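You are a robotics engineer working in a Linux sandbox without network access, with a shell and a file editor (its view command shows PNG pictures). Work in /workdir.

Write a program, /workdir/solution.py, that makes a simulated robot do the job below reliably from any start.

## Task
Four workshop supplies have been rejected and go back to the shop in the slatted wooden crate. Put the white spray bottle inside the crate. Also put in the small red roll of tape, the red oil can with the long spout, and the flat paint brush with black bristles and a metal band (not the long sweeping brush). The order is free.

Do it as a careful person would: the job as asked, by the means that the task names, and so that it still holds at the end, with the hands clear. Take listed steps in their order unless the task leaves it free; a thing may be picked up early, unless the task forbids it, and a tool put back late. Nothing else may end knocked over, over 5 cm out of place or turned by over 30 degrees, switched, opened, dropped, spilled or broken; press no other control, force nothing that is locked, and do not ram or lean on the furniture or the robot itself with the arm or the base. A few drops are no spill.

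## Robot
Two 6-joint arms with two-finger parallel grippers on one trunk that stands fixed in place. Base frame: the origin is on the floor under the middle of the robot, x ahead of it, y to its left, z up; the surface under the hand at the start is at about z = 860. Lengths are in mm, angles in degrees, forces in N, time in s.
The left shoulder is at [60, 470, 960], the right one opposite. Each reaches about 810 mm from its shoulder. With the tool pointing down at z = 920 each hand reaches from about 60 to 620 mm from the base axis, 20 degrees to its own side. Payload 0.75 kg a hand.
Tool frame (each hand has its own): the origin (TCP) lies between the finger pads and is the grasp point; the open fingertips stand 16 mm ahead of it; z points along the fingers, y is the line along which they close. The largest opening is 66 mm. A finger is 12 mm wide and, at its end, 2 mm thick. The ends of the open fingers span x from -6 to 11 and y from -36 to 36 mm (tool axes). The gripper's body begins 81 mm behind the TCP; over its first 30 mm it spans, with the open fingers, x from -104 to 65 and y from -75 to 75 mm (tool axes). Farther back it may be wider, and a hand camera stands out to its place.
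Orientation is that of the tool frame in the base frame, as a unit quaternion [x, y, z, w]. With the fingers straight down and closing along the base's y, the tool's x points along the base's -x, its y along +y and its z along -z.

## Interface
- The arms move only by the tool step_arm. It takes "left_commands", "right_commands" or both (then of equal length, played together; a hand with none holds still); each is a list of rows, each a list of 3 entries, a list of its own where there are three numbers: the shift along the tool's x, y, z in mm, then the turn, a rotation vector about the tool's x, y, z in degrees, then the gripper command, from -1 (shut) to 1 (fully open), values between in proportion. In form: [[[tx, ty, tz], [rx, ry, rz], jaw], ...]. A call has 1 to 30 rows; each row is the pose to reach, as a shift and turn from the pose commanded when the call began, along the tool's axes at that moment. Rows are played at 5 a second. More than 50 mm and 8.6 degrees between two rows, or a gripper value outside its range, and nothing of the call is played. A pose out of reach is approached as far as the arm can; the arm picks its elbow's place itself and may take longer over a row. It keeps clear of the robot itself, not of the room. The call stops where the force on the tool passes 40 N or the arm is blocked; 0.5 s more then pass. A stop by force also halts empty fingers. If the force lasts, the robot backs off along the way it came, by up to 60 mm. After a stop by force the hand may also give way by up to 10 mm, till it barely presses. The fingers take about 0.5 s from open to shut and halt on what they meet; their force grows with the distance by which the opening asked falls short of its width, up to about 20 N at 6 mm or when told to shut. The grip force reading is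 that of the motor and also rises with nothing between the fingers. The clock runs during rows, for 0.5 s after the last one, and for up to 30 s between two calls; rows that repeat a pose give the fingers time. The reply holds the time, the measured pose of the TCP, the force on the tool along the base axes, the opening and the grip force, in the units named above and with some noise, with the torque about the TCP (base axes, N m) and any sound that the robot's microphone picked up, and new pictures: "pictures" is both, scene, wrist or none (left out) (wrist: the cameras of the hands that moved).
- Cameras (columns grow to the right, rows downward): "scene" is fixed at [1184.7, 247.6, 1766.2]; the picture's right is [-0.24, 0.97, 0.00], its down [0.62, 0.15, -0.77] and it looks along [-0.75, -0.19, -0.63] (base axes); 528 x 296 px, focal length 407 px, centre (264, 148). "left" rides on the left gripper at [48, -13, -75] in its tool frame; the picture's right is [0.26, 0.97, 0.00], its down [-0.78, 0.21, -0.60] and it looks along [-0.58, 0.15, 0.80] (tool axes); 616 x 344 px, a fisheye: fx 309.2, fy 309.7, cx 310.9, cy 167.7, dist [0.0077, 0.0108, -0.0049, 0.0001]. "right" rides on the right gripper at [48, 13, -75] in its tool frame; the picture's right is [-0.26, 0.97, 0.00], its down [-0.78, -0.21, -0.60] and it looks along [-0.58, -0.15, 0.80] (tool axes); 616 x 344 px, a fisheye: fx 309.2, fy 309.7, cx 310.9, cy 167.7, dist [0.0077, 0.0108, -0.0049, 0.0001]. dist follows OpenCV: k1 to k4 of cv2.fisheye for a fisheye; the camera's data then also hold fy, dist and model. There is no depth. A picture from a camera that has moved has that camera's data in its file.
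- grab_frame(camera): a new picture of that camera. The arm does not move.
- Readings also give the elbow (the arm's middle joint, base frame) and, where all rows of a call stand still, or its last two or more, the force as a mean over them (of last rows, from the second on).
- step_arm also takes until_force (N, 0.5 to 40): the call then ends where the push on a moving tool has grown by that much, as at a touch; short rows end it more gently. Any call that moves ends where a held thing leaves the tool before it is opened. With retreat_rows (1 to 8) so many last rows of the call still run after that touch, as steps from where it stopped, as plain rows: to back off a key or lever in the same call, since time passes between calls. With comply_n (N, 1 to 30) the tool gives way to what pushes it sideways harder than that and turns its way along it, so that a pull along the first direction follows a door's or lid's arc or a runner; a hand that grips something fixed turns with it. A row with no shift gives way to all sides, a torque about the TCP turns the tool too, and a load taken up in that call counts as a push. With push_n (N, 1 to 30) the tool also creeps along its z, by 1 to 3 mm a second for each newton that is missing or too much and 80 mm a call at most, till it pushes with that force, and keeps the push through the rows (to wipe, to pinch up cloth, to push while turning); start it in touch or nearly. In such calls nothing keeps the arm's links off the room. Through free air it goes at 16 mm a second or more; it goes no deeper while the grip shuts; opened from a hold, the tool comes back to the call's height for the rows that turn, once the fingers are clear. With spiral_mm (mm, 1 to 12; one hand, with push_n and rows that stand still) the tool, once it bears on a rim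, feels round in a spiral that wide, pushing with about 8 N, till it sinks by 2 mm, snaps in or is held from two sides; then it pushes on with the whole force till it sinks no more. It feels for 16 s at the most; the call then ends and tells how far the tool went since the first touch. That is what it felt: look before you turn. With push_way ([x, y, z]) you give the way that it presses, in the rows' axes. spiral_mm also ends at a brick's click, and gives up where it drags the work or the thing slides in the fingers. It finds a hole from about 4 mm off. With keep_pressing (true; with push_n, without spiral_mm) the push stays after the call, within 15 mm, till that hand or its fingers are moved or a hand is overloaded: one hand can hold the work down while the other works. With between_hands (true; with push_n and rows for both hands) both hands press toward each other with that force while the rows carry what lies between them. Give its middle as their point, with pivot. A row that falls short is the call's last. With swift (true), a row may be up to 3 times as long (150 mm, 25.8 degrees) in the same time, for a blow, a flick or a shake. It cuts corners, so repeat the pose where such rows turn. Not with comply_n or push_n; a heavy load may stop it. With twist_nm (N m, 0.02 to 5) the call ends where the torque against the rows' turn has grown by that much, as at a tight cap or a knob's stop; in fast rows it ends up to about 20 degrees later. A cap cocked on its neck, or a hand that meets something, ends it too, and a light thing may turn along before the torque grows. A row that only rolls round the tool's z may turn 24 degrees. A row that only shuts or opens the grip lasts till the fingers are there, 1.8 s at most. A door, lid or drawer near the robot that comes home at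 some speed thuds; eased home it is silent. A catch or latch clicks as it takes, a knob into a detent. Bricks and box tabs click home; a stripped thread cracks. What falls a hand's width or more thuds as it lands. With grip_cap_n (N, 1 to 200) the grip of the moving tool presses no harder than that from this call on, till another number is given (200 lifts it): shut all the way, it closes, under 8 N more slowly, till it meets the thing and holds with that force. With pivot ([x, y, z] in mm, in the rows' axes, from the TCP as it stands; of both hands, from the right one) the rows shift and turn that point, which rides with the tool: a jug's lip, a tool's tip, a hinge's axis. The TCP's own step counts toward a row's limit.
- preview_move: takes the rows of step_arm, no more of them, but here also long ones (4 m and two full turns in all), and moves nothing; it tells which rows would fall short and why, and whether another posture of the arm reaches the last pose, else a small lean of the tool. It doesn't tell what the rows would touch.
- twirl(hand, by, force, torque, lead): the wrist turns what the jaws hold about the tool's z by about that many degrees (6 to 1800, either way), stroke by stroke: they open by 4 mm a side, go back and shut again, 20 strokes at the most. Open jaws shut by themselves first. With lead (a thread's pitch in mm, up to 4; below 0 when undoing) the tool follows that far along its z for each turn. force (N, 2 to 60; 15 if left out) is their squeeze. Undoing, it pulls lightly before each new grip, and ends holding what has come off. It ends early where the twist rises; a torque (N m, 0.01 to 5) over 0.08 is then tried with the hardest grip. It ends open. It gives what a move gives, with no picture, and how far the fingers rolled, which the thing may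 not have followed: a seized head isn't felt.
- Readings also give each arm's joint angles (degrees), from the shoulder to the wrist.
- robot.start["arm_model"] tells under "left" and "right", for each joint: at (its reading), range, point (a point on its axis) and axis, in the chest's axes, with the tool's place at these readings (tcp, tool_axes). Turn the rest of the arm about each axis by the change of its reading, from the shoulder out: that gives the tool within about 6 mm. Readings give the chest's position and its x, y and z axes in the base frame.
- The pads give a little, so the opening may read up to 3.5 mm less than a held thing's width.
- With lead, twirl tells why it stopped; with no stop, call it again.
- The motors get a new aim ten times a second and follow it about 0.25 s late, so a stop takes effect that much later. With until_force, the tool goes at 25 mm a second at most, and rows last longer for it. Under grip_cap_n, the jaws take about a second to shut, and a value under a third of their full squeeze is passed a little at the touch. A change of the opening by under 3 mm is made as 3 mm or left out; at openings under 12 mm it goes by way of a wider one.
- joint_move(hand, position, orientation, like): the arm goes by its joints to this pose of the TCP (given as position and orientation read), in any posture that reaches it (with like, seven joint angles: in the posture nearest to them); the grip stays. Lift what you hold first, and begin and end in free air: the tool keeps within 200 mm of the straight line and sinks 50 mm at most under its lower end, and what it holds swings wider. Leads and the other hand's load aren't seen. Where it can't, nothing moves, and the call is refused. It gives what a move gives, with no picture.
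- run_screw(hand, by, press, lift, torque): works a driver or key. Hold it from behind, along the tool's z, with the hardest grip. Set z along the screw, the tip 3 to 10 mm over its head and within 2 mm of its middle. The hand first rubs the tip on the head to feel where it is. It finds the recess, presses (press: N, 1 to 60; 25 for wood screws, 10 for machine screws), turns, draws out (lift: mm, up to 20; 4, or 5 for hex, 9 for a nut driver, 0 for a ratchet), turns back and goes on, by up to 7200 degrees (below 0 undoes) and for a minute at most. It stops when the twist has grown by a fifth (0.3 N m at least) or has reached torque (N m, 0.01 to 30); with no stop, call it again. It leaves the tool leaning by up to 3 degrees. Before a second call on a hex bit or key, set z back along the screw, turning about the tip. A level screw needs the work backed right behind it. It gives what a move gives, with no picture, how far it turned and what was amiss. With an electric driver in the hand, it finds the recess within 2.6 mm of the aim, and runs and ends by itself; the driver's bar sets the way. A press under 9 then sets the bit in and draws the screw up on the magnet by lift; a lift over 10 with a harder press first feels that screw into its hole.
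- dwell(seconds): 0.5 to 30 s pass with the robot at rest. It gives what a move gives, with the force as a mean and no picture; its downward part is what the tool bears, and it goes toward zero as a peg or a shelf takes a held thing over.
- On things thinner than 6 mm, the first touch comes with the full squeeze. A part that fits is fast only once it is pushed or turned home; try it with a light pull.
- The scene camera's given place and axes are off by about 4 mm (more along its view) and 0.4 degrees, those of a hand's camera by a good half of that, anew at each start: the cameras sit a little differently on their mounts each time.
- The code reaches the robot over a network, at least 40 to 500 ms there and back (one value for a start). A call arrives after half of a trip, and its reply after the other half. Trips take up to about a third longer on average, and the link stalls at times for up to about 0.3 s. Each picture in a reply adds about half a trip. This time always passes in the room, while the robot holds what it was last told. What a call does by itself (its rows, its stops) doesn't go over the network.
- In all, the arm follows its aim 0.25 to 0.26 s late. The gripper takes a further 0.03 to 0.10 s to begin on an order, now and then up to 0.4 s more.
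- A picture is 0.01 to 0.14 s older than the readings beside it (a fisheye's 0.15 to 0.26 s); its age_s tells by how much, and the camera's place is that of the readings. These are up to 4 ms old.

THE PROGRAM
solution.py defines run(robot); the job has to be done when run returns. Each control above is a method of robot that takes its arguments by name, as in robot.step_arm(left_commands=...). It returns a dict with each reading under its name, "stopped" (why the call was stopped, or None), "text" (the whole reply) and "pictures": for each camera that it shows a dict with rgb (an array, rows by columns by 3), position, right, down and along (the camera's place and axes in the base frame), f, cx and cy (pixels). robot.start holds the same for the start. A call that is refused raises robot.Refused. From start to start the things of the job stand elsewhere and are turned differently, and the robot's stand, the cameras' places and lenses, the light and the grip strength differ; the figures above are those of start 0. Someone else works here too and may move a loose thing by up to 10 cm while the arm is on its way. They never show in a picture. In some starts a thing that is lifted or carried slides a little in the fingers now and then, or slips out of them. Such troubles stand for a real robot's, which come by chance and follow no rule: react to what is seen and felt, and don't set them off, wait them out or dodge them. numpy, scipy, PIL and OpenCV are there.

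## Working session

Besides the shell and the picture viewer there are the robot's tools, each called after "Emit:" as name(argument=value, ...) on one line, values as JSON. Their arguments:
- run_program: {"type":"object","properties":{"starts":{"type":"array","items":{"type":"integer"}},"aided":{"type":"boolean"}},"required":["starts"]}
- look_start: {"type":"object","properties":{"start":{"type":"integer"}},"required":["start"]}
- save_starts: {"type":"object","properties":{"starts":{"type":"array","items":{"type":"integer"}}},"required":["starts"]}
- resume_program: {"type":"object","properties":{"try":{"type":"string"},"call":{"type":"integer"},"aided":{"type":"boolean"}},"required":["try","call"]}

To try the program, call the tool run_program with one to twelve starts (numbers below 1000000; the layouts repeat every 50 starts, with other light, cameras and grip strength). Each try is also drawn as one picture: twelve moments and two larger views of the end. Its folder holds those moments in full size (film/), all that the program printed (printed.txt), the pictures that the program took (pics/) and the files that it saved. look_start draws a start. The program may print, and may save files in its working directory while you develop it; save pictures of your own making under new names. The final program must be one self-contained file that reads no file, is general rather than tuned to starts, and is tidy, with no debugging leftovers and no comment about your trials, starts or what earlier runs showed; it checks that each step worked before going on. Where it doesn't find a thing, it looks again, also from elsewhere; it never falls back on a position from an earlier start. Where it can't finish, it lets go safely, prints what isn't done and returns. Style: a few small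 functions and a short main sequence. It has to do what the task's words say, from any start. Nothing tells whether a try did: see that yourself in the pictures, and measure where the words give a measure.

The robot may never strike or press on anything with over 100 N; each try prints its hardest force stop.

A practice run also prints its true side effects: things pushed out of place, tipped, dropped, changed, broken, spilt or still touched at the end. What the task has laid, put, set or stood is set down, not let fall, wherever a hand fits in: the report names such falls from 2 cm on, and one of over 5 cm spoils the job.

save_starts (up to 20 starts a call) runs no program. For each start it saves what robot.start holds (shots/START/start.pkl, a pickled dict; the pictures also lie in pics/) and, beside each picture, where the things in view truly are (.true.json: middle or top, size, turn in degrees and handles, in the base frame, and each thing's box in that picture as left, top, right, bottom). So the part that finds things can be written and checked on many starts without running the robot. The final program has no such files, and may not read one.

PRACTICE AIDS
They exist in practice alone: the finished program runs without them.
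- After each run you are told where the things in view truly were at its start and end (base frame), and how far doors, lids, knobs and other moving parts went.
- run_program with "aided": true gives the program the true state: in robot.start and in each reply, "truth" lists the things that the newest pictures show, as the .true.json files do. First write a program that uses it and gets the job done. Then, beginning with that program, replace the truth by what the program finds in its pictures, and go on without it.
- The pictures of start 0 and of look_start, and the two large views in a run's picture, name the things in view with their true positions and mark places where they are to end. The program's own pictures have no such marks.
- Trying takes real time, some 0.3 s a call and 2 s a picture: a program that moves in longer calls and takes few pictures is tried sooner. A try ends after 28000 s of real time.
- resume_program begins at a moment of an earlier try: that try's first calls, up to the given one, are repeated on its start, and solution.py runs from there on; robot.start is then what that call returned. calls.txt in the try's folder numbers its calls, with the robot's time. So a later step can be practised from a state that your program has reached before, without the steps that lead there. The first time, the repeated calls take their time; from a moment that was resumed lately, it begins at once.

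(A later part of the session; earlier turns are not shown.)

```bash
cd /workdir && cat src/10_geom* src/20_shapes* src/30_camera*
```

```text
from contextlib import suppress
from functools import cached_property
from typing import NamedTuple

import cv2
import numpy as np
from scipy.linalg import block_diag
from scipy.ndimage import gaussian_filter, map_coordinates
from scipy.optimize import differential_evolution, least_squares, minimize
from scipy.spatial import cKDTree
from scipy.spatial.transform import Rotation

BENCH, FLOOR, RIM = 860.0, 872.0, 1070.0
UPPER_ARM, FOREARM, HAND = 305.9, 300.0, 200.0
SHOULDERS = {"left": (60.0, 470.0, 960.0), "right": (60.0, -470.0, 960.0)}
COLOURS = ["red", "not red", "bare", "green", "white", "pale", "grey", "black", "any"]
COLOUR_WEIGHTS = np.array([1, 0.5, 0.5, 3, 0.5, 0.15, 0.7, 0.5, 0])
inv = np.linalg.inv


def shift(x=0.0, y=0.0, z=0.0):
    offset = np.stack(np.broadcast_arrays(x, y, z), -1)
    pose = np.tile(np.eye(4), offset.shape[:-1] + (1, 1))
    pose[..., :3, 3] = offset
    return pose


def turn(axis, degrees):
    i, j = {"x": (1, 2), "y": (2, 0), "z": (0, 1)}[axis]
    angle = np.radians(degrees)
    pose = np.tile(np.eye(4), np.shape(angle) + (1, 1))
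    pose[..., i, i] = pose[..., j, j] = np.cos(angle)
    pose[..., j, i], pose[..., i, j] = np.sin(angle), -np.sin(angle)
    return pose


def moved(pose, points):
    return points @ np.swapaxes(pose[..., :3, :3], -1, -2) + pose[..., None, :3, 3]


def apart(first, second):
    """The level distance between two points."""
    return np.hypot(first[0] - second[0], first[1] - second[1])


def nudge(values):
    """Poses from rows of a shift and a rotation vector in degrees."""
    pose = shift(values[..., 0], values[..., 1], values[..., 2])
    pose[..., :3, :3] = Rotation.from_rotvec(values[..., 3:], degrees=True).as_matrix()
    return pose


def between(start, goal, count):
    """Poses that shift and turn evenly from one pose to another."""
    step = inv(start) @ goal
    return start @ nudge(np.linspace(0, np.r_[step[:3, 3], Rotation.from_matrix(step[:3, :3]).as_rotvec(degrees=True)], count))


def heading(pose):
    return np.degrees(np.arctan2(pose[..., 1, 0], pose[..., 0, 0]))


def toppled(pose):
    return pose is not None and pose[2, 2] < 0.7


def to_forearm(base, waist, shoulder, elbow):
    return base @ turn("z", waist) @ turn("y", shoulder) @ shift(z=UPPER_ARM) @ turn("y", elbow)


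def to_tool(base, joints):
    waist, shoulder, elbow, twist, bend, roll = np.moveaxis(joints, -1, 0)
    wrist = to_forearm(base, waist, shoulder, elbow) @ shift(z=FOREARM)
    return wrist @ turn("z", twist) @ turn("y", bend) @ turn("z", roll) @ shift(z=HAND)


def to_joints(base, tool):
    """Joint angles for a tool pose. A pose out of reach gives a negative elbow angle."""
    x, y, z = np.moveaxis((tool[..., :3, 3] - HAND * tool[..., :3, 2] - base[:3, 3]) @ base[:3, :3], -1, 0)
    cosine = (x * x + y * y + z * z - UPPER_ARM ** 2 - FOREARM ** 2) / (2 * UPPER_ARM * FOREARM)
    elbow = np.arccos(np.clip(cosine, -1, 1)) - np.maximum(cosine - 1, 0)
    shoulder = np.arctan2(np.hypot(x, y), z) - np.arctan2(FOREARM * np.sin(elbow), UPPER_ARM + FOREARM * np.cos(elbow))
    arm = np.degrees([np.arctan2(y, x), shoulder, elbow])
    m = np.swapaxes(to_forearm(base, *arm)[..., :3, :3], -1, -2) @ tool[..., :3, :3]
    wrist = np.degrees([np.arctan2(m[..., 1, 2], m[..., 0, 2]), np.arccos(np.clip(m[..., 2, 2], -1, 1)),
                        np.arctan2(m[..., 2, 1], -m[..., 2, 0])])
    return np.stack([*arm, *wrist], -1)


class Grip(NamedTuple):
    """A way to grip a thing. Hooked fingers lie under a part of it, so they have to leave as they came."""

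    point: tuple
    width: float
    opening: float
    facings: tuple
    leans: tuple
    spin: float = 0
    penalty: float = 0
    slant: float = 0
    depth: float = 8
    hooked: bool = False


def lathe(colour, *levels):
    """Pieces between rings, each ring given as height, half length and half width."""
    angles = np.linspace(0, 2 * np.pi, 16, endpoint=False)
    rings = [np.c_[a * np.cos(angles), b * np.sin(angles), np.full(16, z)] for z, a, b in levels]
    return [(colour, low, high) for low, high in zip(rings, rings[1:])]


def strip(colour, *sections):
    """Pieces between upright rectangles, each given as x and z of two ends and a half width."""
    frames = [np.array([(x0, -w, z0), (x0, w, z0), (x1, w, z1), (x1, -w, z1)], float) for x0, z0, x1, z1, w in sections]
    return [(colour, first, second) for first, second in zip(frames, frames[1:])]


class Thing:
    """A thing to fetch: its shape about its foot, how it may be gripped, and where it is now."""

    def __init__(self, name, pieces, mark, grips, side_grips=(), rolls=(), tilt=0):
        self.name, self.mark, self.grips, self.side_grips = name, COLOURS.index(mark), grips, side_grips
        self.tilt, self.tall, self.round = tilt, bool(side_grips), grips[0].spin == 180
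        self.colours = np.array([COLOURS.index(colour) for colour, _, _ in pieces])
        self.pieces = np.array([np.resize(np.r_[first, second], (32, 3)) for _, first, second in pieces])
        low, high = np.concatenate([ends for colour, *ends in pieces if colour != "bare"], axis=1)
        self.solid = thinned(np.concatenate([*np.linspace(low, high, 7), self.pieces.mean(1)]), 5)
        self.points = thinned(np.r_[low, high], 14)
        marked = self.pieces[self.colours == self.mark]
        self.middle = np.append(np.average(marked.mean(1), 0, np.ptp(marked, axis=1).prod(1)), 1)
        self.rests = [np.eye(4)] + [shift(z=self.solid[:, 1].max()) @ turn("x", 90) @ turn("z", roll) for roll in rolls]
        self.pose, self.seen, self.packed, self.tries, self.skew = None, False, False, 0, np.eye(4)

    def body(self):
        return moved(self.pose, self.solid)


def thinned(points, spacing):
    return points[np.unique(np.round(points / spacing), axis=0, return_index=True)[1]]


def make_things():
    tape = (lathe("bare", (0, 39, 39), (0, 31, 31)) + lathe("red", (0, 31, 31), (19, 31, 31), (19, 20, 20))
            + lathe("not red", (19, 20, 20), (19, 0, 0)))
    brush = (strip("red", (-110, 4, -110, 13, 5), (-100, 3, -100, 14, 12), (-80, 3, -80, 14, 14), (-55, 3, -55, 14, 11),
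                   (-28, 3, -28, 14, 9), (-14, 3, -14, 14, 12), (4, 2, 4, 15, 21), (20, 2, 20, 15, 23))
             + strip("grey", (20, 0, 20, 17, 24), (39, 0, 39, 17, 24), (58, 0, 58, 17, 24))
             + strip("black", (58, 1, 58, 16, 24), (84, 2, 84, 15, 25), (110, 4, 110, 13, 25)))
    can = (lathe("red", (0, 39, 39), (33, 39, 39), (66, 39, 39), (92, 18, 18))
           + lathe("not red", (92, 19.5, 19.5), (108, 19.5, 19.5), (109, 8, 8), (128, 8, 8))
           + strip("any", (-4, 128, 4, 128, 4), (-12, 147, -5, 151, 4), (-28, 165, -24, 171, 4), (-52, 177, -50, 183, 3),
                   (-75, 181, -75, 186, 3), (-98, 181, -98, 185, 2), (-121, 181, -121, 184, 2))
           + strip("red", (19, 102, 19, 105, 7), (52, 97, 54, 100, 7), (61, 88, 64, 89, 7), (61, 60, 64, 60, 7),
                   (61, 33, 64, 31, 7), (39, 24, 39, 21, 7))
           + strip("grey", (8, 123, 8, 125, 6), (34, 126, 34, 128, 6), (59, 115, 60, 117, 6)))
    bottle = (lathe("pale", (0, 52, 29), (35, 52, 29), (70, 52, 29), (105, 52, 29))
              + lathe("white", (105, 52, 29), (128, 41, 25), (150, 28, 20), (174, 15, 15), (202, 15, 15))
              + lathe("green", (202, 16.5, 16.5), (224, 16.5, 16.5), (225, 11, 11), (235, 11, 11))
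              + strip("white", (-45, 247, -44, 270, 13), (-12, 236, -10, 268, 13), (20, 234, 27, 265, 13),
                      (36, 223, 37, 254, 13), (43, 223, 44, 228, 13))
              + strip("green", (-59, 251, -59, 266, 7), (-45, 251, -45, 266, 7))
              + strip("green", (-40, 245, -32, 243, 6), (-49, 218, -43, 218, 6), (-47, 198, -41, 198, 6)))
    sideways = {180: (65, 90), 0: (-90, -65)}
    return [Thing("paint brush", brush, "red", [Grip((-34, 0, 14), 22, 48, (0, 180), (0, 30)),
                                                Grip((-82, 0, 14), 29, 54, (0, 180), (0, 30), 0, 0.05)], tilt=8),
            Thing("roll of tape", tape, "red", [Grip((0, 24, 15), 14, 40, (0, 180), (0, 25), 180)]),
            Thing("oil can", can, "red", [Grip((0, 0, 103), 39, 66, (180,), (12, 20), 30),
                                          Grip((0, 0, 103), 39, 66, (180,), (20, 45), 13),
                                          Grip((-5, 0, 140), 8, 40, (180,), (-20, 45), 0, 0.15)],
                  [Grip((-6, 0, 144), 8, 40, (facing,), leans, 110, slant=-23, depth=4, hooked=True)
                   for facing, leans in sideways.items()], rolls=(0, 60, 120, 180)),
            Thing("spray bottle", bottle, "green", [Grip((0, 0, 189), 30, 66, (180,), (55, 65), depth=5, hooked=True),
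                                                    Grip((0, 0, 189), 30, 54, (90, 270), (45, 65), 12, 0.1, depth=5, hooked=True),
                                                    Grip((0, 0, 242), 26, 66, (0, 180), (45, 60), 0, 0.5)],
                  [Grip((0, 0, 184), 30, 56, (90, 270), leans, depth=2, hooked=True) for leans in sideways.values()], rolls=(0, 180))]


FINGER_OUTLINES = [[(0, 96), (226, 68), (228, 104), (116, 344), (0, 344)],
                   [(408, 112), (560, 210), (622, 220), (622, 344), (414, 344), (388, 145)]]


def camera_pose(picture):
    pose = shift(*picture["position"])
    pose[:3, :3] = Rotation.from_matrix(np.c_[picture["right"], picture["down"], picture["along"]]).as_matrix()
    return pose


class View:
    """A picture and where it was taken from: by an arm's hand camera with the fingers open, or by the scene camera."""

    def __init__(self, picture, arm=None):
        self.rgb, self.arm, self.pose = np.ascontiguousarray(picture["rgb"], np.uint8), arm, camera_pose(picture)
        self.focal = np.array([picture["f"], picture.get("fy", picture["f"])])
        self.centre = np.array([picture["cx"], picture["cy"]])
        self.angles = np.linspace(0, np.pi if arm else 1.4, 1000)
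        self.radii = np.tan(self.angles)
        self.clear = np.ones(self.rgb.shape[:2], np.uint8)
        if arm:
            self.radii = self.angles * np.polyval([*picture["dist"][::-1], 1], np.minimum(self.angles, 1.3) ** 2)
            self.joints = to_joints(arm.stand, self.pose @ inv(arm.mount))
            self.place()
            for outline in FINGER_OUTLINES:
                cv2.fillPoly(self.clear, [np.array([(u if arm.side == "left" else 621 - u, v) for u, v in outline])], 0)

    def place(self):
        """Takes the camera's pose from the arm's present calibration."""
        self.pose = self.arm.camera(self.joints)

    @cached_property
    def maps(self):
        return colour_maps(self)

    def pixels(self, points):
        local = (points - self.pose[:3, 3]) @ self.pose[:3, :3]
        across = np.hypot(local[..., 0], local[..., 1]) + 1e-9
        radius = np.interp(np.arctan2(across, local[..., 2]), self.angles, self.radii)
        return self.centre + self.focal * local[..., :2] * (radius / across)[..., None]

    def rays(self, pixels):
        """Unit directions in the camera's own axes."""
        flat = (pixels - self.centre) / self.focal
        radius = np.linalg.norm(flat, axis=-1, keepdims=True) + 1e-9
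        angle = np.interp(radius, self.radii, self.angles)
        return np.concatenate([flat / radius * np.sin(angle), np.cos(angle)], -1)


def features(view):
    grey = cv2.resize(cv2.cvtColor(view.rgb, cv2.COLOR_RGB2GRAY), None, fx=2, fy=2, interpolation=cv2.INTER_CUBIC)
    mask = cv2.erode(cv2.resize(view.clear, None, fx=2, fy=2), np.ones((13, 13)))
    keys, marks = cv2.SIFT_create(1500, contrastThreshold=0.012).detectAndCompute(grey, mask)
    return view.rays(np.array([key.pt for key in keys]) / 2 - 0.25), np.sqrt(marks / marks.sum(1, keepdims=True))


def matches(views):
    """For each feature seen twice: the two views' numbers and its ray in each."""
    found, numbers, rays = [features(view) for view in views], [], []
    for i, j in zip(*np.triu_indices(len(views), 1)):
        unlike = np.sqrt(np.maximum(2 - 2 * found[i][1] @ found[j][1].T, 0))
        best, (nearest, second) = unlike.argmin(1), np.partition(unlike, 1, axis=1)[:, :2].T
        sure = (nearest < 0.78 * second) & (unlike.argmin(0)[best] == np.arange(len(best)))
        numbers += [(i, j)] * sure.sum()
        rays.append(np.stack([found[i][0][sure], found[j][0][best[sure]]], 1))
    return np.array(numbers), np.concatenate(rays)


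def calibrate(arm, views):
    """Finds the arm's joint offsets and its camera's seat so that the views agree. Gives the points that they agree on."""
    numbers, rays = matches(views)
    joints = np.array([view.joints for view in views])

    def sightlines(guess):
        arm.offsets, arm.seat = guess[:6] * (0, 0.5, 0.5, 2.5, 2.5, 2.5), nudge(guess[6:] * (1.5, 1.5, 3, 0.25, 0.25, 0.25))
        poses = arm.camera(joints)[numbers]
        return *np.einsum("nkij,nkj->kni", poses[..., :3, :3], rays), poses[:, 0, :3, 3], poses[:, 1, :3, 3] - poses[:, 0, :3, 3]

    def misfits(guess):
        first, second, _, between = sightlines(guess)
        normal = np.cross(between, first + second)
        return views[0].focal[0] * ((first - second) * normal).sum(1) / np.linalg.norm(normal, axis=1)

    guess = np.zeros(12)
    for scale in (20, 12, 8, 5, 3, 2, 1.5, 1, 0.7, 0.7, 0.5, 0.5):
        weights = 0.5 / scale / (1 + (misfits(guess) / scale) ** 2)
        guess = least_squares(lambda v: np.r_[misfits(v) * weights, v], guess, max_nfev=3).x
    first, second, eyes, between = sightlines(guess)
    for view in views:
        view.place()
    normal = np.cross(first, second)
    points = eyes + first * ((np.cross(between, second) * normal).sum(1) / (normal * normal).sum(1))[:, None]
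    return points[(np.abs(misfits(guess)) < 0.7) & (np.linalg.norm(normal, axis=1) > 0.25)]
```

```bash
cd /workdir && cat src/35_find* src/50_arm*
```

```text
def placed(spots, height=BENCH):
    """Poses from rows of x, y and yaw."""
    return shift(spots[..., 0], spots[..., 1], height) @ turn("z", spots[..., 2])


def climb(score, spot, spread, rounds=14):
    """Random search about a spot, narrowing as it goes. Gives the best score and its spot."""
    random = np.random.default_rng(0)
    for scale in np.geomspace(1, 0.04, rounds):
        tries = spot + np.r_[np.zeros((1, len(spot))), random.normal(size=(31, len(spot)))] * spread * scale
        scores = score(tries)
        spot = tries[scores.argmax()]
    return scores.max(), spot


def blurred(image, spread):
    return cv2.GaussianBlur(image, (0, 0), spread)


def edge_map(view, blur):
    """The direction of the edge at each pixel, doubled, as a complex number no longer than 1."""
    image = blurred(np.log(view.rgb + np.float32(12)), 0.7)
    slope = cv2.Sobel(image, -1, 0, 1) - 1j * cv2.Sobel(image, -1, 1, 0)
    edges = (slope ** 2).sum(-1) / ((np.abs(slope) ** 2).sum(-1) + 0.4) * cv2.erode(view.clear, np.ones((7, 7)))
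    return gaussian_filter(edges, blur)


def rim_score(views, maps, crates, count):
    """For each pose of the crate: how well the edges of its rim lie along edges in the views."""
    along = np.linspace(-0.88, 0.88, count)[:, None]
    lines = [(x, 0, RIM - BENCH) + along * (0, 150, 0) for x in (-200, -191, 191, 200)]
    lines += [(0, y, RIM - BENCH) + along * (200, 0, 0) for y in (-150, -141, 141, 150)]
    points, total = moved(crates[:, None], np.array(lines)), 0
    for view, edges in zip(views, maps):
        pixels = view.pixels(points)
        heading = np.gradient(pixels @ (1, 1j), axis=-1)
        found = map_coordinates(edges, [pixels[..., 1], pixels[..., 0]], order=1)
        total += (found * heading.conj() / heading).real.mean((1, 2))
    return total


def find_crate(views, points):
    """The crate's pose in the views, with the bench's level from its rim and from those points that lie on the bench."""
    def score(tries, maps, count):
        crates = shift(z=RIM) @ nudge(tries) @ shift(z=BENCH - RIM)
        heights = moved(inv(crates), low)[..., 2]
        return (rim_score(views, maps, crates, count) + 0.5 * np.mean(1 / (1 + (heights - 1) ** 2 / 9), axis=1)
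                - ((tries[:, 2:5] / (6, 0.6, 0.6)) ** 2).sum(1) * 0.02)

    low = points[(np.abs(points[:, 2] - BENCH) < 15) & (points[:, 0] < 650)]
    low = low[::len(low) // 200 + 1]
    soft, sharp = [edge_map(view, 2) for view in views], [edge_map(view, 0) for view in views]
    grid = np.mgrid[270:640:12, -190:170:12, 0:1, 0:1, 0:1, -24:25:4].reshape(6, -1).T.astype(float)
    best = grid[np.argsort(-np.concatenate([score(part, soft, 3) for part in np.array_split(grid, 10)]))[:8]]
    best = [climb(lambda tries: score(tries, sharp, 8), spot, (8, 8, 4, 0.4, 0.4, 1.5))[1] for spot in best]
    spot = max(best, key=lambda spot: score(spot[None], sharp, 30))
    total, spot = climb(lambda tries: score(tries, sharp, 30), spot, (3, 3, 2, 0.3, 0.3, 0.5), 40)
    return total, shift(z=RIM) @ nudge(spot) @ shift(z=BENCH - RIM)


def crate_offset(view, crate):
    """The shift and turn about its middle by which the crate seems displaced in one view, as x, y and yaw."""
    def score(tries):
        return rim_score([view], edges, crate @ placed(tries, 0), 20)

    edges = [edge_map(view, 0.5)]
    grid = np.mgrid[-112:113:4, -112:113:4, 0:1].reshape(3, -1).T.astype(float)
    crate_offset.info = np.r_[score(grid).max(), score(np.zeros((1, 3)))]  # DEV
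    return climb(score, grid[score(grid).argmax()], (3, 3, 1))[1]


def colour_maps(view):
    """For each of COLOURS how well each pixel agrees with it, from -1 to 1. Colours are judged against the wood's."""
    image = blurred(np.float32(view.rgb), 0.7) + 6
    r, g, b = np.moveaxis(image, -1, 0)
    wood = np.median(np.r_[image[(r > 1.14 * g) & (g > 1.14 * b) & (view.clear > 0)], [(140, 106, 74)] * 200], axis=0)
    r, g, b = np.moveaxis(np.log(image / wood), -1, 0)
    tint, cool = r - g + 0.45 * (b - g), b - r
    red, green = (tint - 0.22) / 0.12, np.minimum(-tint - 0.13, np.log(image[..., 1] / image[..., 0]) - 0.04) / 0.08
    grey = np.minimum((cool - 0.2 * g - 0.22) / 0.12, -red)
    white = np.min([(cool - 0.17) / 0.1, (g + 0.1) / 0.2, -green], axis=0)
    black = np.minimum((cool - 0.6 * g - 0.45) / 0.2, -red)
    maps = np.clip([red, -red, -red, green, white, np.maximum(white, green), grey, black, 0 * r], -1, 1)
    return (maps * view.clear).astype(np.float16)


def hidden(crate, eye, points):
    """Which of the points lie behind a wall of the crate, seen from the eye."""
    to_rim = np.clip((RIM - points[..., 2:]) / np.maximum(eye[2] - points[..., 2:], 1), 0, 1)
    inside = depth_inside(crate, np.linspace(points, points + to_rim * (eye - points), 8)) > -4
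    return inside.any(0) & ~inside.all(0)


def find_dark(views, crate):
    """Points just above the bench that look grey or black from all sides: small parts, and the floor beyond the edge."""
    grid = np.moveaxis(np.mgrid[130:700:5, -750:750:5, BENCH + 7:BENCH + 60:16], 0, -1)
    votes = voters = 0
    for view in views:
        pixels = np.moveaxis(view.pixels(grid), -1, 0)[::-1]
        grey = np.maximum(view.maps[COLOURS.index("grey")], view.maps[COLOURS.index("black")]).astype(float)
        sees = map_coordinates(view.clear, pixels, order=0) * ~hidden(crate, view.pose[:3, 3], grid)
        votes, voters = votes + sees * map_coordinates(grey, pixels, order=1), voters + sees
    filled = (voters > 2) & (votes > 0.5 * voters)
    wide = cv2.dilate(cv2.erode(np.uint8(filled.any(2)), np.ones((5, 5))), np.ones((11, 11)))
    filled[wide > 0, 1:] = False
    return grid[filled]


def finer(image):
    return cv2.resize(np.float32(image), None, fx=4, fy=4)


def likeness(views, crate, level):
    """How well the views' patterns agree on a level grid of points, made four times as fine."""
    total = squares = voters = 0
    for view in views:
        pixels = finer(view.pixels(level))
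        sees = cv2.remap(view.clear, pixels, None, cv2.INTER_NEAREST) * finer(~hidden(crate, view.pose[:3, 3], level)).round()
        pattern = np.log(cv2.remap(view.rgb, pixels, None, cv2.INTER_LINEAR).sum(-1, np.float32) + 36)
        pattern -= blurred(pattern, 2)
        pattern *= sees / np.sqrt(blurred(pattern ** 2, 2.5) + 4e-4)
        total, squares, voters = total + pattern, squares + pattern ** 2, voters + sees
    return blurred(total ** 2 - squares, 2) / (blurred(voters ** 2 - voters, 2) + 3)


def find_raised(views, crate):
    """Points on top of broad things of any colour: the views agree there, and not on the bench below."""
    levels = np.mgrid[180:740:10, -800:800:10, BENCH - 3:BENCH + 80:4].transpose(3, 1, 2, 0)
    scores = np.array([likeness(views, crate, level) for level in levels])
    tops = np.dstack([finer(levels[0, ..., :2]), levels[scores.argmax(0), 0, 0, 2]])
    found = (scores.max(0) > np.maximum(scores[:5].max(0) + 0.08, 0.25)) & (depth_inside(crate, tops) < -30)
    _, labels, stats, _ = cv2.connectedComponentsWithStats(np.uint8(found))
    return thinned(tops[(stats[labels, cv2.CC_STAT_AREA] > 200) & (cv2.erode(np.uint8(found), np.ones((4, 4))) > 0)], 5)


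def find_clutter(views, crate, bodies):
    """Points of whatever else lies on the bench."""
    points = np.r_[find_dark(views, crate), find_raised(views, crate)]
    beside = cloud(body * (1, 1, 0) for body in bodies).query(points * (1, 1, 0))[0]
    return points[(beside > 16) & (depth_inside(crate, points) < -20)]


class Finder:
    """Finds one thing by drawing its shape into views and comparing the colours."""

    def __init__(self, thing, crate):
        self.thing, self.crate = thing, crate

    def drawn(self, view, pose):
        """The pixels that the thing would cover at this pose: their colours' numbers, rows and columns."""
        corners, eye = moved(pose, self.thing.pieces), view.pose[:3, 3]
        centres, outlines = corners.mean(1), view.pixels(corners)
        low = np.maximum(outlines.min((0, 1)), 0).astype(int)
        size = np.minimum(outlines.max((0, 1)) + 2, view.clear.shape[::-1]).astype(int) - low
        canvas = np.zeros(np.maximum(size[::-1], 0), np.uint8)
        if canvas.size:
            outlines = np.int32((outlines - low) * 8)
            inks = (self.thing.colours + 1) * ~hidden(self.crate, eye, centres)
            for piece in np.argsort(-np.linalg.norm(centres - eye, axis=1).round(), kind="stable"):
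                cv2.fillConvexPoly(canvas, cv2.convexHull(outlines[piece]), int(inks[piece]), shift=3)
        rows, columns = np.nonzero(canvas)
        return canvas[rows, columns] - 1, rows + low[1], columns + low[0]

    def agreement(self, view, pose):
        """In square mm, the area of the thing that agrees with the view less that which doesn't, and all its area in sight."""
        colours, rows, columns = self.drawn(view, pose)
        scale = np.sum((pose @ self.thing.middle - view.pose[:, 3]) ** 2) / view.focal.prod()
        weights = scale * COLOUR_WEIGHTS[colours] * view.clear[rows, columns]
        return max(weights @ view.maps[colours, rows, columns], -0.2 * weights.sum()), weights.sum()

    def fit(self, views, pose):
        return sum(self.agreement(view, pose)[0] for view in views)

    def sightings(self, views, pose):
        """Those of the views that plainly show the thing at this pose."""
        agreements = [self.agreement(view, pose) for view in views]
        return [view for view, (fit, area) in zip(views, agreements) if fit > max(0.45 * area, 900)]

    def swung(self, pose, degrees):
        """The pose turned about the upright through the thing's axis, half way along it."""
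        x, y, _, _ = pose @ (0, 0, self.thing.solid[:, 2].mean(), 1)
        return shift(x, y) @ turn("z", degrees) @ shift(-x, -y) @ pose

    def refine(self, views, pose, step):
        def at(v):
            return shift(v[0], v[1]) @ self.swung(pose, v[2] * (not self.thing.round))

        limits = dict(initial_simplex=(np.eye(4, 3) - 0.25) * step, xatol=step / 15, fatol=np.inf, maxfev=70)
        return at(minimize(lambda v: -self.fit(views, at(v)), np.zeros(3), method="Nelder-Mead", options=limits).x)

    def blobs(self, view, rest):
        """For each blob of the thing's telling colour: where it lies, and the thing's poses there at every turn."""
        x, y, height, _ = rest @ self.thing.middle
        _, _, stats, centres = cv2.connectedComponentsWithStats((view.maps[self.thing.mark] > 0).astype(np.uint8))
        for ray in view.rays(centres[1:][stats[1:, cv2.CC_STAT_AREA] > 20]) @ view.pose[:3, :3].T:
            spot = view.pose[:3, 3] + ray * (BENCH + height - view.pose[2, 3]) / min(ray[2], -0.01)
            spot[2] = FLOOR if depth_inside(self.crate, spot) > 0 else BENCH
            yield spot, shift(*spot) @ turn("z", np.arange(0, 360, 20)) @ shift(-x, -y) @ rest

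    def find(self, views, rests, allowed, guesses):
        """The pose that fits the views best with the thing's mark at an allowed place, and the views that show it there."""
        def fit(pose):
            return self.fit(views, pose) * (1 - 0.15 * toppled(pose)) if allowed(pose @ self.thing.middle) else -np.inf

        poses = list(guesses)
        for rest in rests:
            rough = [max(turned, key=lambda pose: self.fit([view], pose))
                     for view in views for spot, turned in self.blobs(view, rest) if allowed(spot)]
            rough = [self.refine(views, pose, 16) for pose in sorted(rough, key=fit)[-3:]]
            for best in sorted(rough, key=fit)[-1:]:
                poses += [max(self.swung(best, side + np.arange(-90, 90, 10)), key=fit) for side in (0, 180)]
        poses = [self.refine(self.sightings(views, pose) or views, pose, 6) for pose in poses]
        pose = max(poses, key=fit, default=None)
        return pose, self.sightings(views, pose) if poses and fit(pose) > -np.inf else []


FRICTION = np.array([0.19, 0.3, 0.17, 0.2, 0.25, 0.25])
LONGEST_ROW = 33.0


def lag(path, load):
    """Degrees by which each joint trails its command along a path, through weight and through friction."""
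    slopes = np.sin(np.radians(np.cumsum(path[1:, [1, 2, 4]], axis=1))) * (UPPER_ARM, FOREARM, HAND)
    levers = np.cumsum(slopes[:, ::-1], axis=1)[:, ::-1] / 500
    sag = np.zeros_like(path[1:])
    sag[:, [1, 2, 4]] = (levers - levers[:, 2:] * (0.75, 0.7, 0)) * (1.15, 0.8, 0.4) + load * levers * (0.6, 0.4, 1.2)
    return (FRICTION + 0.65 * np.abs(sag)) * np.tanh(np.diff(path, axis=0) / 0.15) - sag


class Mishap(Exception):
    """A step did not work out."""


class Stopped(Mishap):
    """The robot cut a move short."""


class Arm:
    """One arm, moved along joint paths. Its joints are the read ones plus the offsets found by calibration."""

    def __init__(self, robot, side):
        self.robot, self.side = robot, side
        self.base = self.stand = shift(*SHOULDERS[side])
        self.offsets, self.trim, self.opening, self.load = np.zeros(6), np.zeros(6), WIDEST, 0.0
        self.read(robot.start)
        self.mount, self.seat = inv(self.reading) @ camera_pose(robot.start["pictures"][side]), np.eye(4)
        self.anchor()

    def read(self, reply):
        self.reading = shift(*reply[self.side + "_position"])
        self.reading[:3, :3] = Rotation.from_quat(reply[self.side + "_orientation"]).as_matrix()
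        self.width, self.angles = reply[self.side + "_grip_width"], list(reply[self.side + "_joint angles"])
        return reply

    @property
    def joints(self):
        return to_joints(self.stand, self.reading) + self.offsets

    @property
    def pose(self):
        return to_tool(self.base, self.joints)

    def camera(self, read_joints):
        return to_tool(self.base, read_joints + self.offsets) @ self.mount @ self.seat

    def look(self):
        self.read(self.robot.dwell(seconds=0.7))
        return View(self.robot.grab_frame(camera=self.side)["pictures"][self.side], self)

    def anchor(self):
        """Makes the present pose the commanded one, which the rows of later calls count from."""
        self.aim, self.trim = self.reading, np.zeros(6)
        self.read(self.robot.joint_move(hand=self.side, position=self.aim[:3, 3].tolist(), like=self.angles,
                                        orientation=Rotation.from_matrix(self.aim[:3, :3]).as_quat().tolist()))

    def play(self, aims):
        for first in range(0, len(aims), 20):
            steps = inv(self.aim) @ aims[first:first + 20]
            turns = Rotation.from_matrix(steps[:, :3, :3]).as_rotvec(degrees=True)
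            rows = [[step[:3, 3].tolist(), rotation.tolist(), 2 * self.opening / WIDEST - 1]
                    for step, rotation in zip(steps, turns)]
            try:
                reply = self.read(self.robot.step_arm(**{self.side + "_commands": rows}))
            except self.robot.Refused as refusal:
                raise Stopped(refusal) from refusal
            self.aim = self.aim @ steps[-1]
            if reply["stopped"]:
                self.aim = self.reading
                raise Stopped(reply["stopped"])
            if "out of reach" in reply["text"]:
                with suppress(self.robot.Refused):
                    self.anchor()

    def lead(self, path):
        """Plays a path's knots as rows, leading each joint by what friction and weight hold it back."""
        aims = np.r_[[to_joints(self.stand, self.aim)], path[1:] - self.offsets + lag(path, self.load) + self.trim]
        rows = np.ceil(travel(self.base, aims) / LONGEST_ROW + 1e-6)
        self.play(to_tool(self.stand, resample(aims, int(rows.sum()) + 1, rows)[1:]))
        self.miss = (self.pose - to_tool(self.base, path[-1]))[:3, 3]  # DEV
        self.trim = np.clip(0.8 * self.trim + 0.6 * (path[-1] - self.joints), -1, 1)

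    def follow(self, path, pace=25, tries=5):
        """Goes along a joint path from its point nearest to the arm, pace mm a row, and takes it up again after a stop."""
        path = resample(np.array(path), 8 * len(path), np.ones(len(path) - 1))
        lengths = travel(self.base, path)
        path = resample(path, int(lengths.sum() / pace) + 3, lengths)
        for left in reversed(range(tries)):
            try:
                return self.lead(path[np.abs(path[:-1] - self.joints).sum(1).argmin():])
            except Stopped:
                if not left or self.width < 4:
                    raise
                if travel(self.base, np.array([self.joints, path[-1]])) < 16:
                    return

    def slide(self, goal):
        """Moves the tool slowly and straight to a pose, giving up at the first stop."""
        self.follow(to_joints(self.base, between(self.pose, goal, 6)), 12, 1)

    def grip(self, opening):
        """Opens or shuts the fingers. Where they catch on what lies below, it tries again a little higher."""
        self.opening, aim = opening, self.aim
        for rise in (0, 2, 4):
            with suppress(Stopped):
                return self.play(np.array([shift(z=rise) @ aim] * 3))
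        raise Stopped("the fingers are blocked")
```

```bash
cd /workdir && cat src/60_job* ; cat dev/mk.sh
```

```text
VIEWPOINTS = np.array([(0, -5, 68, 0, 117, 0), (37, -4, 68, 0, 116, 82), (6, -25, 72, 18, 104, 118),
                       (13, 24, 34, 0, 118, 105), (-52, 22, 24, 30, 116, 60), (-33, 22, 32, -10, 108, 30),
                       (-60, 12, 44, 10, 105, -30), (-52, 22, 24, -30, 116, -60), (-35, 11, 34, 10, 106, -133),
                       (-20, -4, 51, -30, 114, -111), (-21, -29, 86, -21, 105, -37)], float)
MIRROR = {"left": 1, "right": (-1, 1, 1, -1, 1, -1)}
HOME = VIEWPOINTS[0]
PATIENCE = 9
OVERPASSES = RIM + np.array([45, 115, -25])


def tour(arm, viewpoints):
    """Takes a picture from each of these postures, high above the bench, and comes home."""
    views, arm.opening = [], WIDEST
    for joints in viewpoints:
        arm.follow([arm.joints, joints], 30)
        views.append(arm.look())
    arm.follow([arm.joints, HOME], 30)
    return views


def check_held(arm, thing, grip):
    if not max(4, grip.width - 8) < arm.width < grip.width + 12:
        raise Mishap(f"the {thing.name} is not in the fingers")


class Job:
    """What is known of the bench, and the steps of the job."""

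    def __init__(self, robot):
        self.robot, self.things = robot, make_things()
        self.arms = [Arm(robot, side) for side in SHOULDERS]
        self.crate, self.clutter, self.felt, self.views, self.scene_seat = None, None, [], [], np.eye(4)
        self.random = np.random.default_rng(0)

    def waiting(self):
        return [thing for thing in self.things if not (thing.packed and thing.seen) and thing.tries < PATIENCE]

    def others(self, thing):
        return [other for other in self.things if other is not thing and other.pose is not None]

    def space(self, arm, without=None):
        return Space(arm.base, self.crate, [self.clutter, *self.felt] + [other.body() for other in self.others(without)])

    def inside(self, pose):
        return pose is not None and depth_inside(self.crate, pose[:3, 3]) > 0

    def arms_for(self, thing):
        return self.arms if self.inside(thing.pose) else [self.arms[int(thing.pose[1, 3] < self.crate[1, 3])]]

    def scene(self, skew=np.eye(4)):
        view = View(self.robot.grab_frame(camera="scene")["pictures"]["scene"])
        view.pose = skew @ self.scene_seat @ view.pose
        return view

    def go_home(self, arm):
        if self.crate is not None and np.abs(arm.joints - HOME).max() > 5:
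            arm.follow(route(self.space(arm), arm.joints, HOME, arm.opening, OVERPASSES + 45)[0])

    def survey(self):
        """Looks over the bench with both hands, from other places each time, and finds what is on it."""
        for thing in self.waiting():
            thing.tries += 2 * (not thing.seen and bool(self.views))
        for arm in self.arms:
            self.go_home(arm)
        viewpoints = VIEWPOINTS + self.random.uniform(-1, 1, VIEWPOINTS.shape) * (5, 0, 0, 5, 0, 15) * bool(self.views)
        tours = [tour(arm, viewpoints * MIRROR[arm.side]) for arm in self.arms]
        self.views = sum(tours, [])
        self.align(tours)
        scene = self.scene()
        for thing in sorted(self.things, key=lambda thing: -len(thing.solid)):
            self.locate(thing, self.views, scene, np.inf)
        self.clutter = find_clutter(self.views, self.crate, [thing.body() for thing in self.others(None)])

    def align(self, tours):
        """Calibrates the arms, and moves their frames and the scene camera's so that all see the crate in one place."""
        crates = []
        for arm, views in zip(self.arms, tours):
            score, crate = find_crate(views, calibrate(arm, views))
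            log("S", arm.side, round(score, 2), (arm.stand @ inv(arm.base) @ crate)[:3, 3], arm.offsets)  # DEV
            if score < 1.3:
                raise Mishap("the crate is not plainly in sight")
            crates.append(crate)
        middle = np.mean(crates, axis=0)
        self.crate = placed(np.r_[middle[:2, 3], heading(middle)])
        for arm, crate in zip(self.arms, crates):
            arm.base = self.crate @ inv(crate) @ arm.base
        for view in self.views:
            view.place()
        offset = placed(crate_offset(self.scene(), self.crate), 0)
        self.scene_seat = self.crate @ inv(self.crate @ offset) @ self.scene_seat
        dev_crate(self)  # DEV

    def search(self, thing, views, rests, reach):
        """Looks for a thing within reach of its believed place, passing over patches that belong to the others."""
        marks = [other.pose @ other.middle for other in self.others(thing) if other.mark == thing.mark]
        guesses = [] if thing.pose is None else [thing.pose]

        def allowed(spot):
            return (100 < spot[0] < 690 and abs(spot[1]) < 850 and all(apart(spot, mark) > 42 for mark in marks)
                    and all(apart(spot, guess @ thing.middle) < reach for guess in guesses))

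        return Finder(thing, self.crate).find(views, rests, allowed, guesses)

    def locate(self, thing, views, scene, reach):
        """Takes the thing's place from the views, if at least two show it, and notes how far off the scene camera has it."""
        finder = Finder(thing, self.crate)
        pose, sightings = self.search(thing, views + [scene], thing.rests, reach)
        dev_found(self, "locate", thing, views + [scene], pose)  # DEV
        thing.seen = len(sightings) > 1 or thing.seen and thing.packed
        if len(sightings) > 1:
            thing.pose, thing.packed = pose, thing.packed and self.inside(pose)
            seeming = finder.refine([scene], pose, 8)
            if finder.sightings([scene], seeming):
                thing.skew = shift(*np.clip((pose - seeming)[:3, 3], -20, 20))
                log("skew", thing.skew[:2, 3])  # DEV

    def watch(self, arm, thing):
        """Checks on the way to a thing that it is still there, and takes a flat thing's exact place."""
        finder, views = Finder(thing, self.crate), [arm.look(), self.scene(thing.skew)]
        pose, sightings = self.search(thing, views, thing.rests[:1], 150)
        dev_found(self, "watch", thing, views, pose)  # DEV
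        fit, area = finder.agreement(views[0], thing.pose)
        if sightings and apart(pose[:3, 3], thing.pose[:3, 3]) > 12 and finder.fit(views, thing.pose) < 0.6 * finder.fit(views, pose):
            thing.pose = pose
            raise Mishap(f"the {thing.name} has been moved")
        if not sightings and area > 1500 and fit < 0:
            raise Mishap(f"the {thing.name} is gone from its place")
        if (toppled(thing.pose) or not thing.tall) and fit > max(0.3 * area, 800):
            thing.pose = finder.refine(views[:1], thing.pose, 6)

    def watch_crate(self):
        offset = crate_offset(self.scene(), self.crate)
        log("C", offset, crate_offset.info.round(2).tolist())  # DEV
        if np.hypot(*offset[:2]) > 20:
            for thing in self.things:
                thing.seen = False
            raise Mishap("the crate has been moved")

    def way(self, arm, thing, plan, hold):
        """The path of a carry between its two lifts, and how cramped it is. It stays low unless it has to cross the rim."""
        heights = [BENCH] * int(self.inside(plan.spot) == self.inside(thing.pose)) + [*OVERPASSES + hold[2, 3]]
        start, goal = raised(arm.base, thing.pose @ hold, 40), raised(arm.base, plan.release @ hold, 35)
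        return route(self.space(arm, thing), start, goal, plan.grip.width, heights, thing, hold)

    def plan(self, arm, thing):
        """Plans a carry into the crate that leaves room for the tall things, or first one that turns or stands the thing up."""
        kept, packed = [], [other.body() for other in self.others(thing) if other.packed]
        for other in self.others(thing):
            if other.tall and not other.packed:
                room = Space(self.arms_for(other)[0].base, self.crate, packed)
                kept.append(moved(options(other, room, kept)[0].spot, other.solid))
        space = self.space(arm, thing)
        plans = [] if toppled(thing.pose) else options(thing, space, kept, thing.pose)
        if not plans or plans[0].cost > 1.4 and thing.tries < PATIENCE - 3:
            ideal = options(thing, space, kept)[0]
            dev_plan("ideal", thing, ideal)  # DEV
            if not plans or ideal.cost < plans[0].cost - 0.5:
                plans += options(thing, space, (), thing.pose, ideal.hold)
        least = min(plan.cost for plan in plans)
        plans = [plan for plan in plans if plan.cost < least + 0.6]
        [dev_plan("option", thing, plan) for plan in plans]  # DEV
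        if toppled(thing.pose) or len(plans) == 1:
            return min(plans, key=lambda plan: plan.cost)
        return min(plans, key=lambda plan: plan.cost + self.way(arm, thing, plan, plan.hold)[1])

    def take(self, arm, thing, plan):
        """Goes to the thing, looking twice on the way, and grips it. Gives the hold that it has got."""
        goal = to_joints(arm.base, thing.pose @ plan.hold @ shift(z=-STANDOFF))
        path, _ = route(self.space(arm), arm.joints, goal, WIDEST, OVERPASSES + 45)
        halt = np.searchsorted(np.cumsum(travel(arm.base, path)), travel(arm.base, path).sum() - 110)
        for part in (path[:halt + 1], path[halt:]):
            if len(part) > 1:
                arm.follow(part)
                self.watch(arm, thing)
        arm.opening = plan.grip.opening
        try:
            arm.slide(thing.pose @ plan.hold @ shift(z=-15))
            arm.slide(thing.pose @ plan.hold)
        except Stopped:
            self.felt.append(moved(arm.pose, np.array([(0, side * arm.opening / 2, 22) for side in (1, -1)])))
            raise
        log("M at", arm.miss)  # DEV
        arm.grip(0)
        check_held(arm, thing, plan.grip)
        arm.load, self.felt = float(thing.tall), []
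        return inv(thing.pose) @ arm.pose

    def bring(self, arm, thing, plan, hold):
        """Lifts the held thing, carries it over and lowers it onto its spot. Where the way is blocked, it puts it back."""
        start, goal = arm.joints, to_joints(arm.base, plan.release @ hold)
        path, _ = self.way(arm, thing, plan, hold)
        top = path[1:-1, 2].argmin() + 1
        try:
            for leg, pace in (([start, path[0]], 12), (path[:top + 1], 25), (path[top:], 25), ([path[-1], goal], 12)):
                arm.follow(leg, pace)
                log("M leg", arm.miss, arm.joints[1:3])  # DEV
                check_held(arm, thing, plan.grip)
        except Stopped:
            check_held(arm, thing, plan.grip)
            arm.follow([*path[::-1], start], 15, 12)
            raise
        thing.pose, thing.packed = plan.spot, self.inside(plan.spot)

    def stand_up(self, arm, thing, plan, hold):
        """Raises a toppled thing until it stands on its spot."""
        arm.follow(to_joints(arm.base, np.array(list(rising(thing, plan.spot, 16))) @ hold), 15)
        check_held(arm, thing, plan.grip)
        arm.slide(plan.spot @ hold)
        thing.pose, arm.load = plan.spot, 0.0
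        arm.grip(min(plan.grip.opening + 10, WIDEST))

    def withdraw(self, arm, thing, grip):
        """Lets go, backs out and looks where the thing is now, from the postures that show its place best."""
        arm.load = 0.0
        arm.grip(max(arm.opening, grip.opening))
        clear = to_joints(arm.base, arm.pose @ shift(z=-STANDOFF - 10)) if grip.hooked else raised(arm.base, arm.pose, 45)
        arm.follow([arm.joints, clear], 12)
        arm.grip(WIDEST)
        views = [arm.look()]
        self.go_home(arm)
        known = [view for view in self.views if view.arm is arm]
        best = sorted(known, key=lambda view: Finder(thing, self.crate).agreement(view, thing.pose)[1])[-3:]
        views += tour(arm, [view.joints + arm.offsets for view in known if view in best])
        self.locate(thing, views, self.scene(), 150)
        thing.seen &= thing.packed or not toppled(thing.pose)

    def carry(self, thing):
        thing.tries, thing.seen = thing.tries + 1, False
        arm, plan = min(((arm, self.plan(arm, thing)) for arm in self.arms_for(thing)), key=lambda pair: pair[1].cost)
        dev_plan("plan", thing, plan)  # DEV
        if plan.cost > 25:
            raise Mishap(f"there is no room to take the {thing.name} to its place")
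        try:
            hold = self.take(arm, thing, plan)
            self.watch_crate()
            (self.stand_up if toppled(thing.pose) else self.bring)(arm, thing, plan, hold)
        finally:
            self.withdraw(arm, thing, plan.grip)

    def state(self, thing):
        if thing.packed:
            return "is in the crate" if thing.seen else "was set down in the crate, but could NOT be seen there"
        return "fell into the crate and is NOT set down" if self.inside(thing.pose) else "is NOT known to be in the crate"


def run(robot):
    job = Job(robot)
    while job.waiting():
        try:
            if all(thing.seen for thing in job.waiting()):
                job.carry(job.waiting()[0])
            else:
                job.survey()
        except (Mishap, robot.Refused) as trouble:
            print("Setback:", trouble)
    for arm in job.arms:
        with suppress(Mishap, robot.Refused):
            job.go_home(arm)
    for thing in job.things:
        print(f"The {thing.name} {job.state(thing)}.")
#!/bin/bash
# mk.sh        -> logging build;  mk.sh final -> clean build
cd /workdir
if [ "$1" = final ]; then cat src/[1-6]*.py | grep -v '# DEV$' > solution.py; else cat src/[1-6]*.py dev/aid2.py "$@" > solution.py; fi
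python -m pyflakes solution.py 2>/dev/null | head; python -c "import ast;ast.parse(open('/workdir/solution.py').read())"
```

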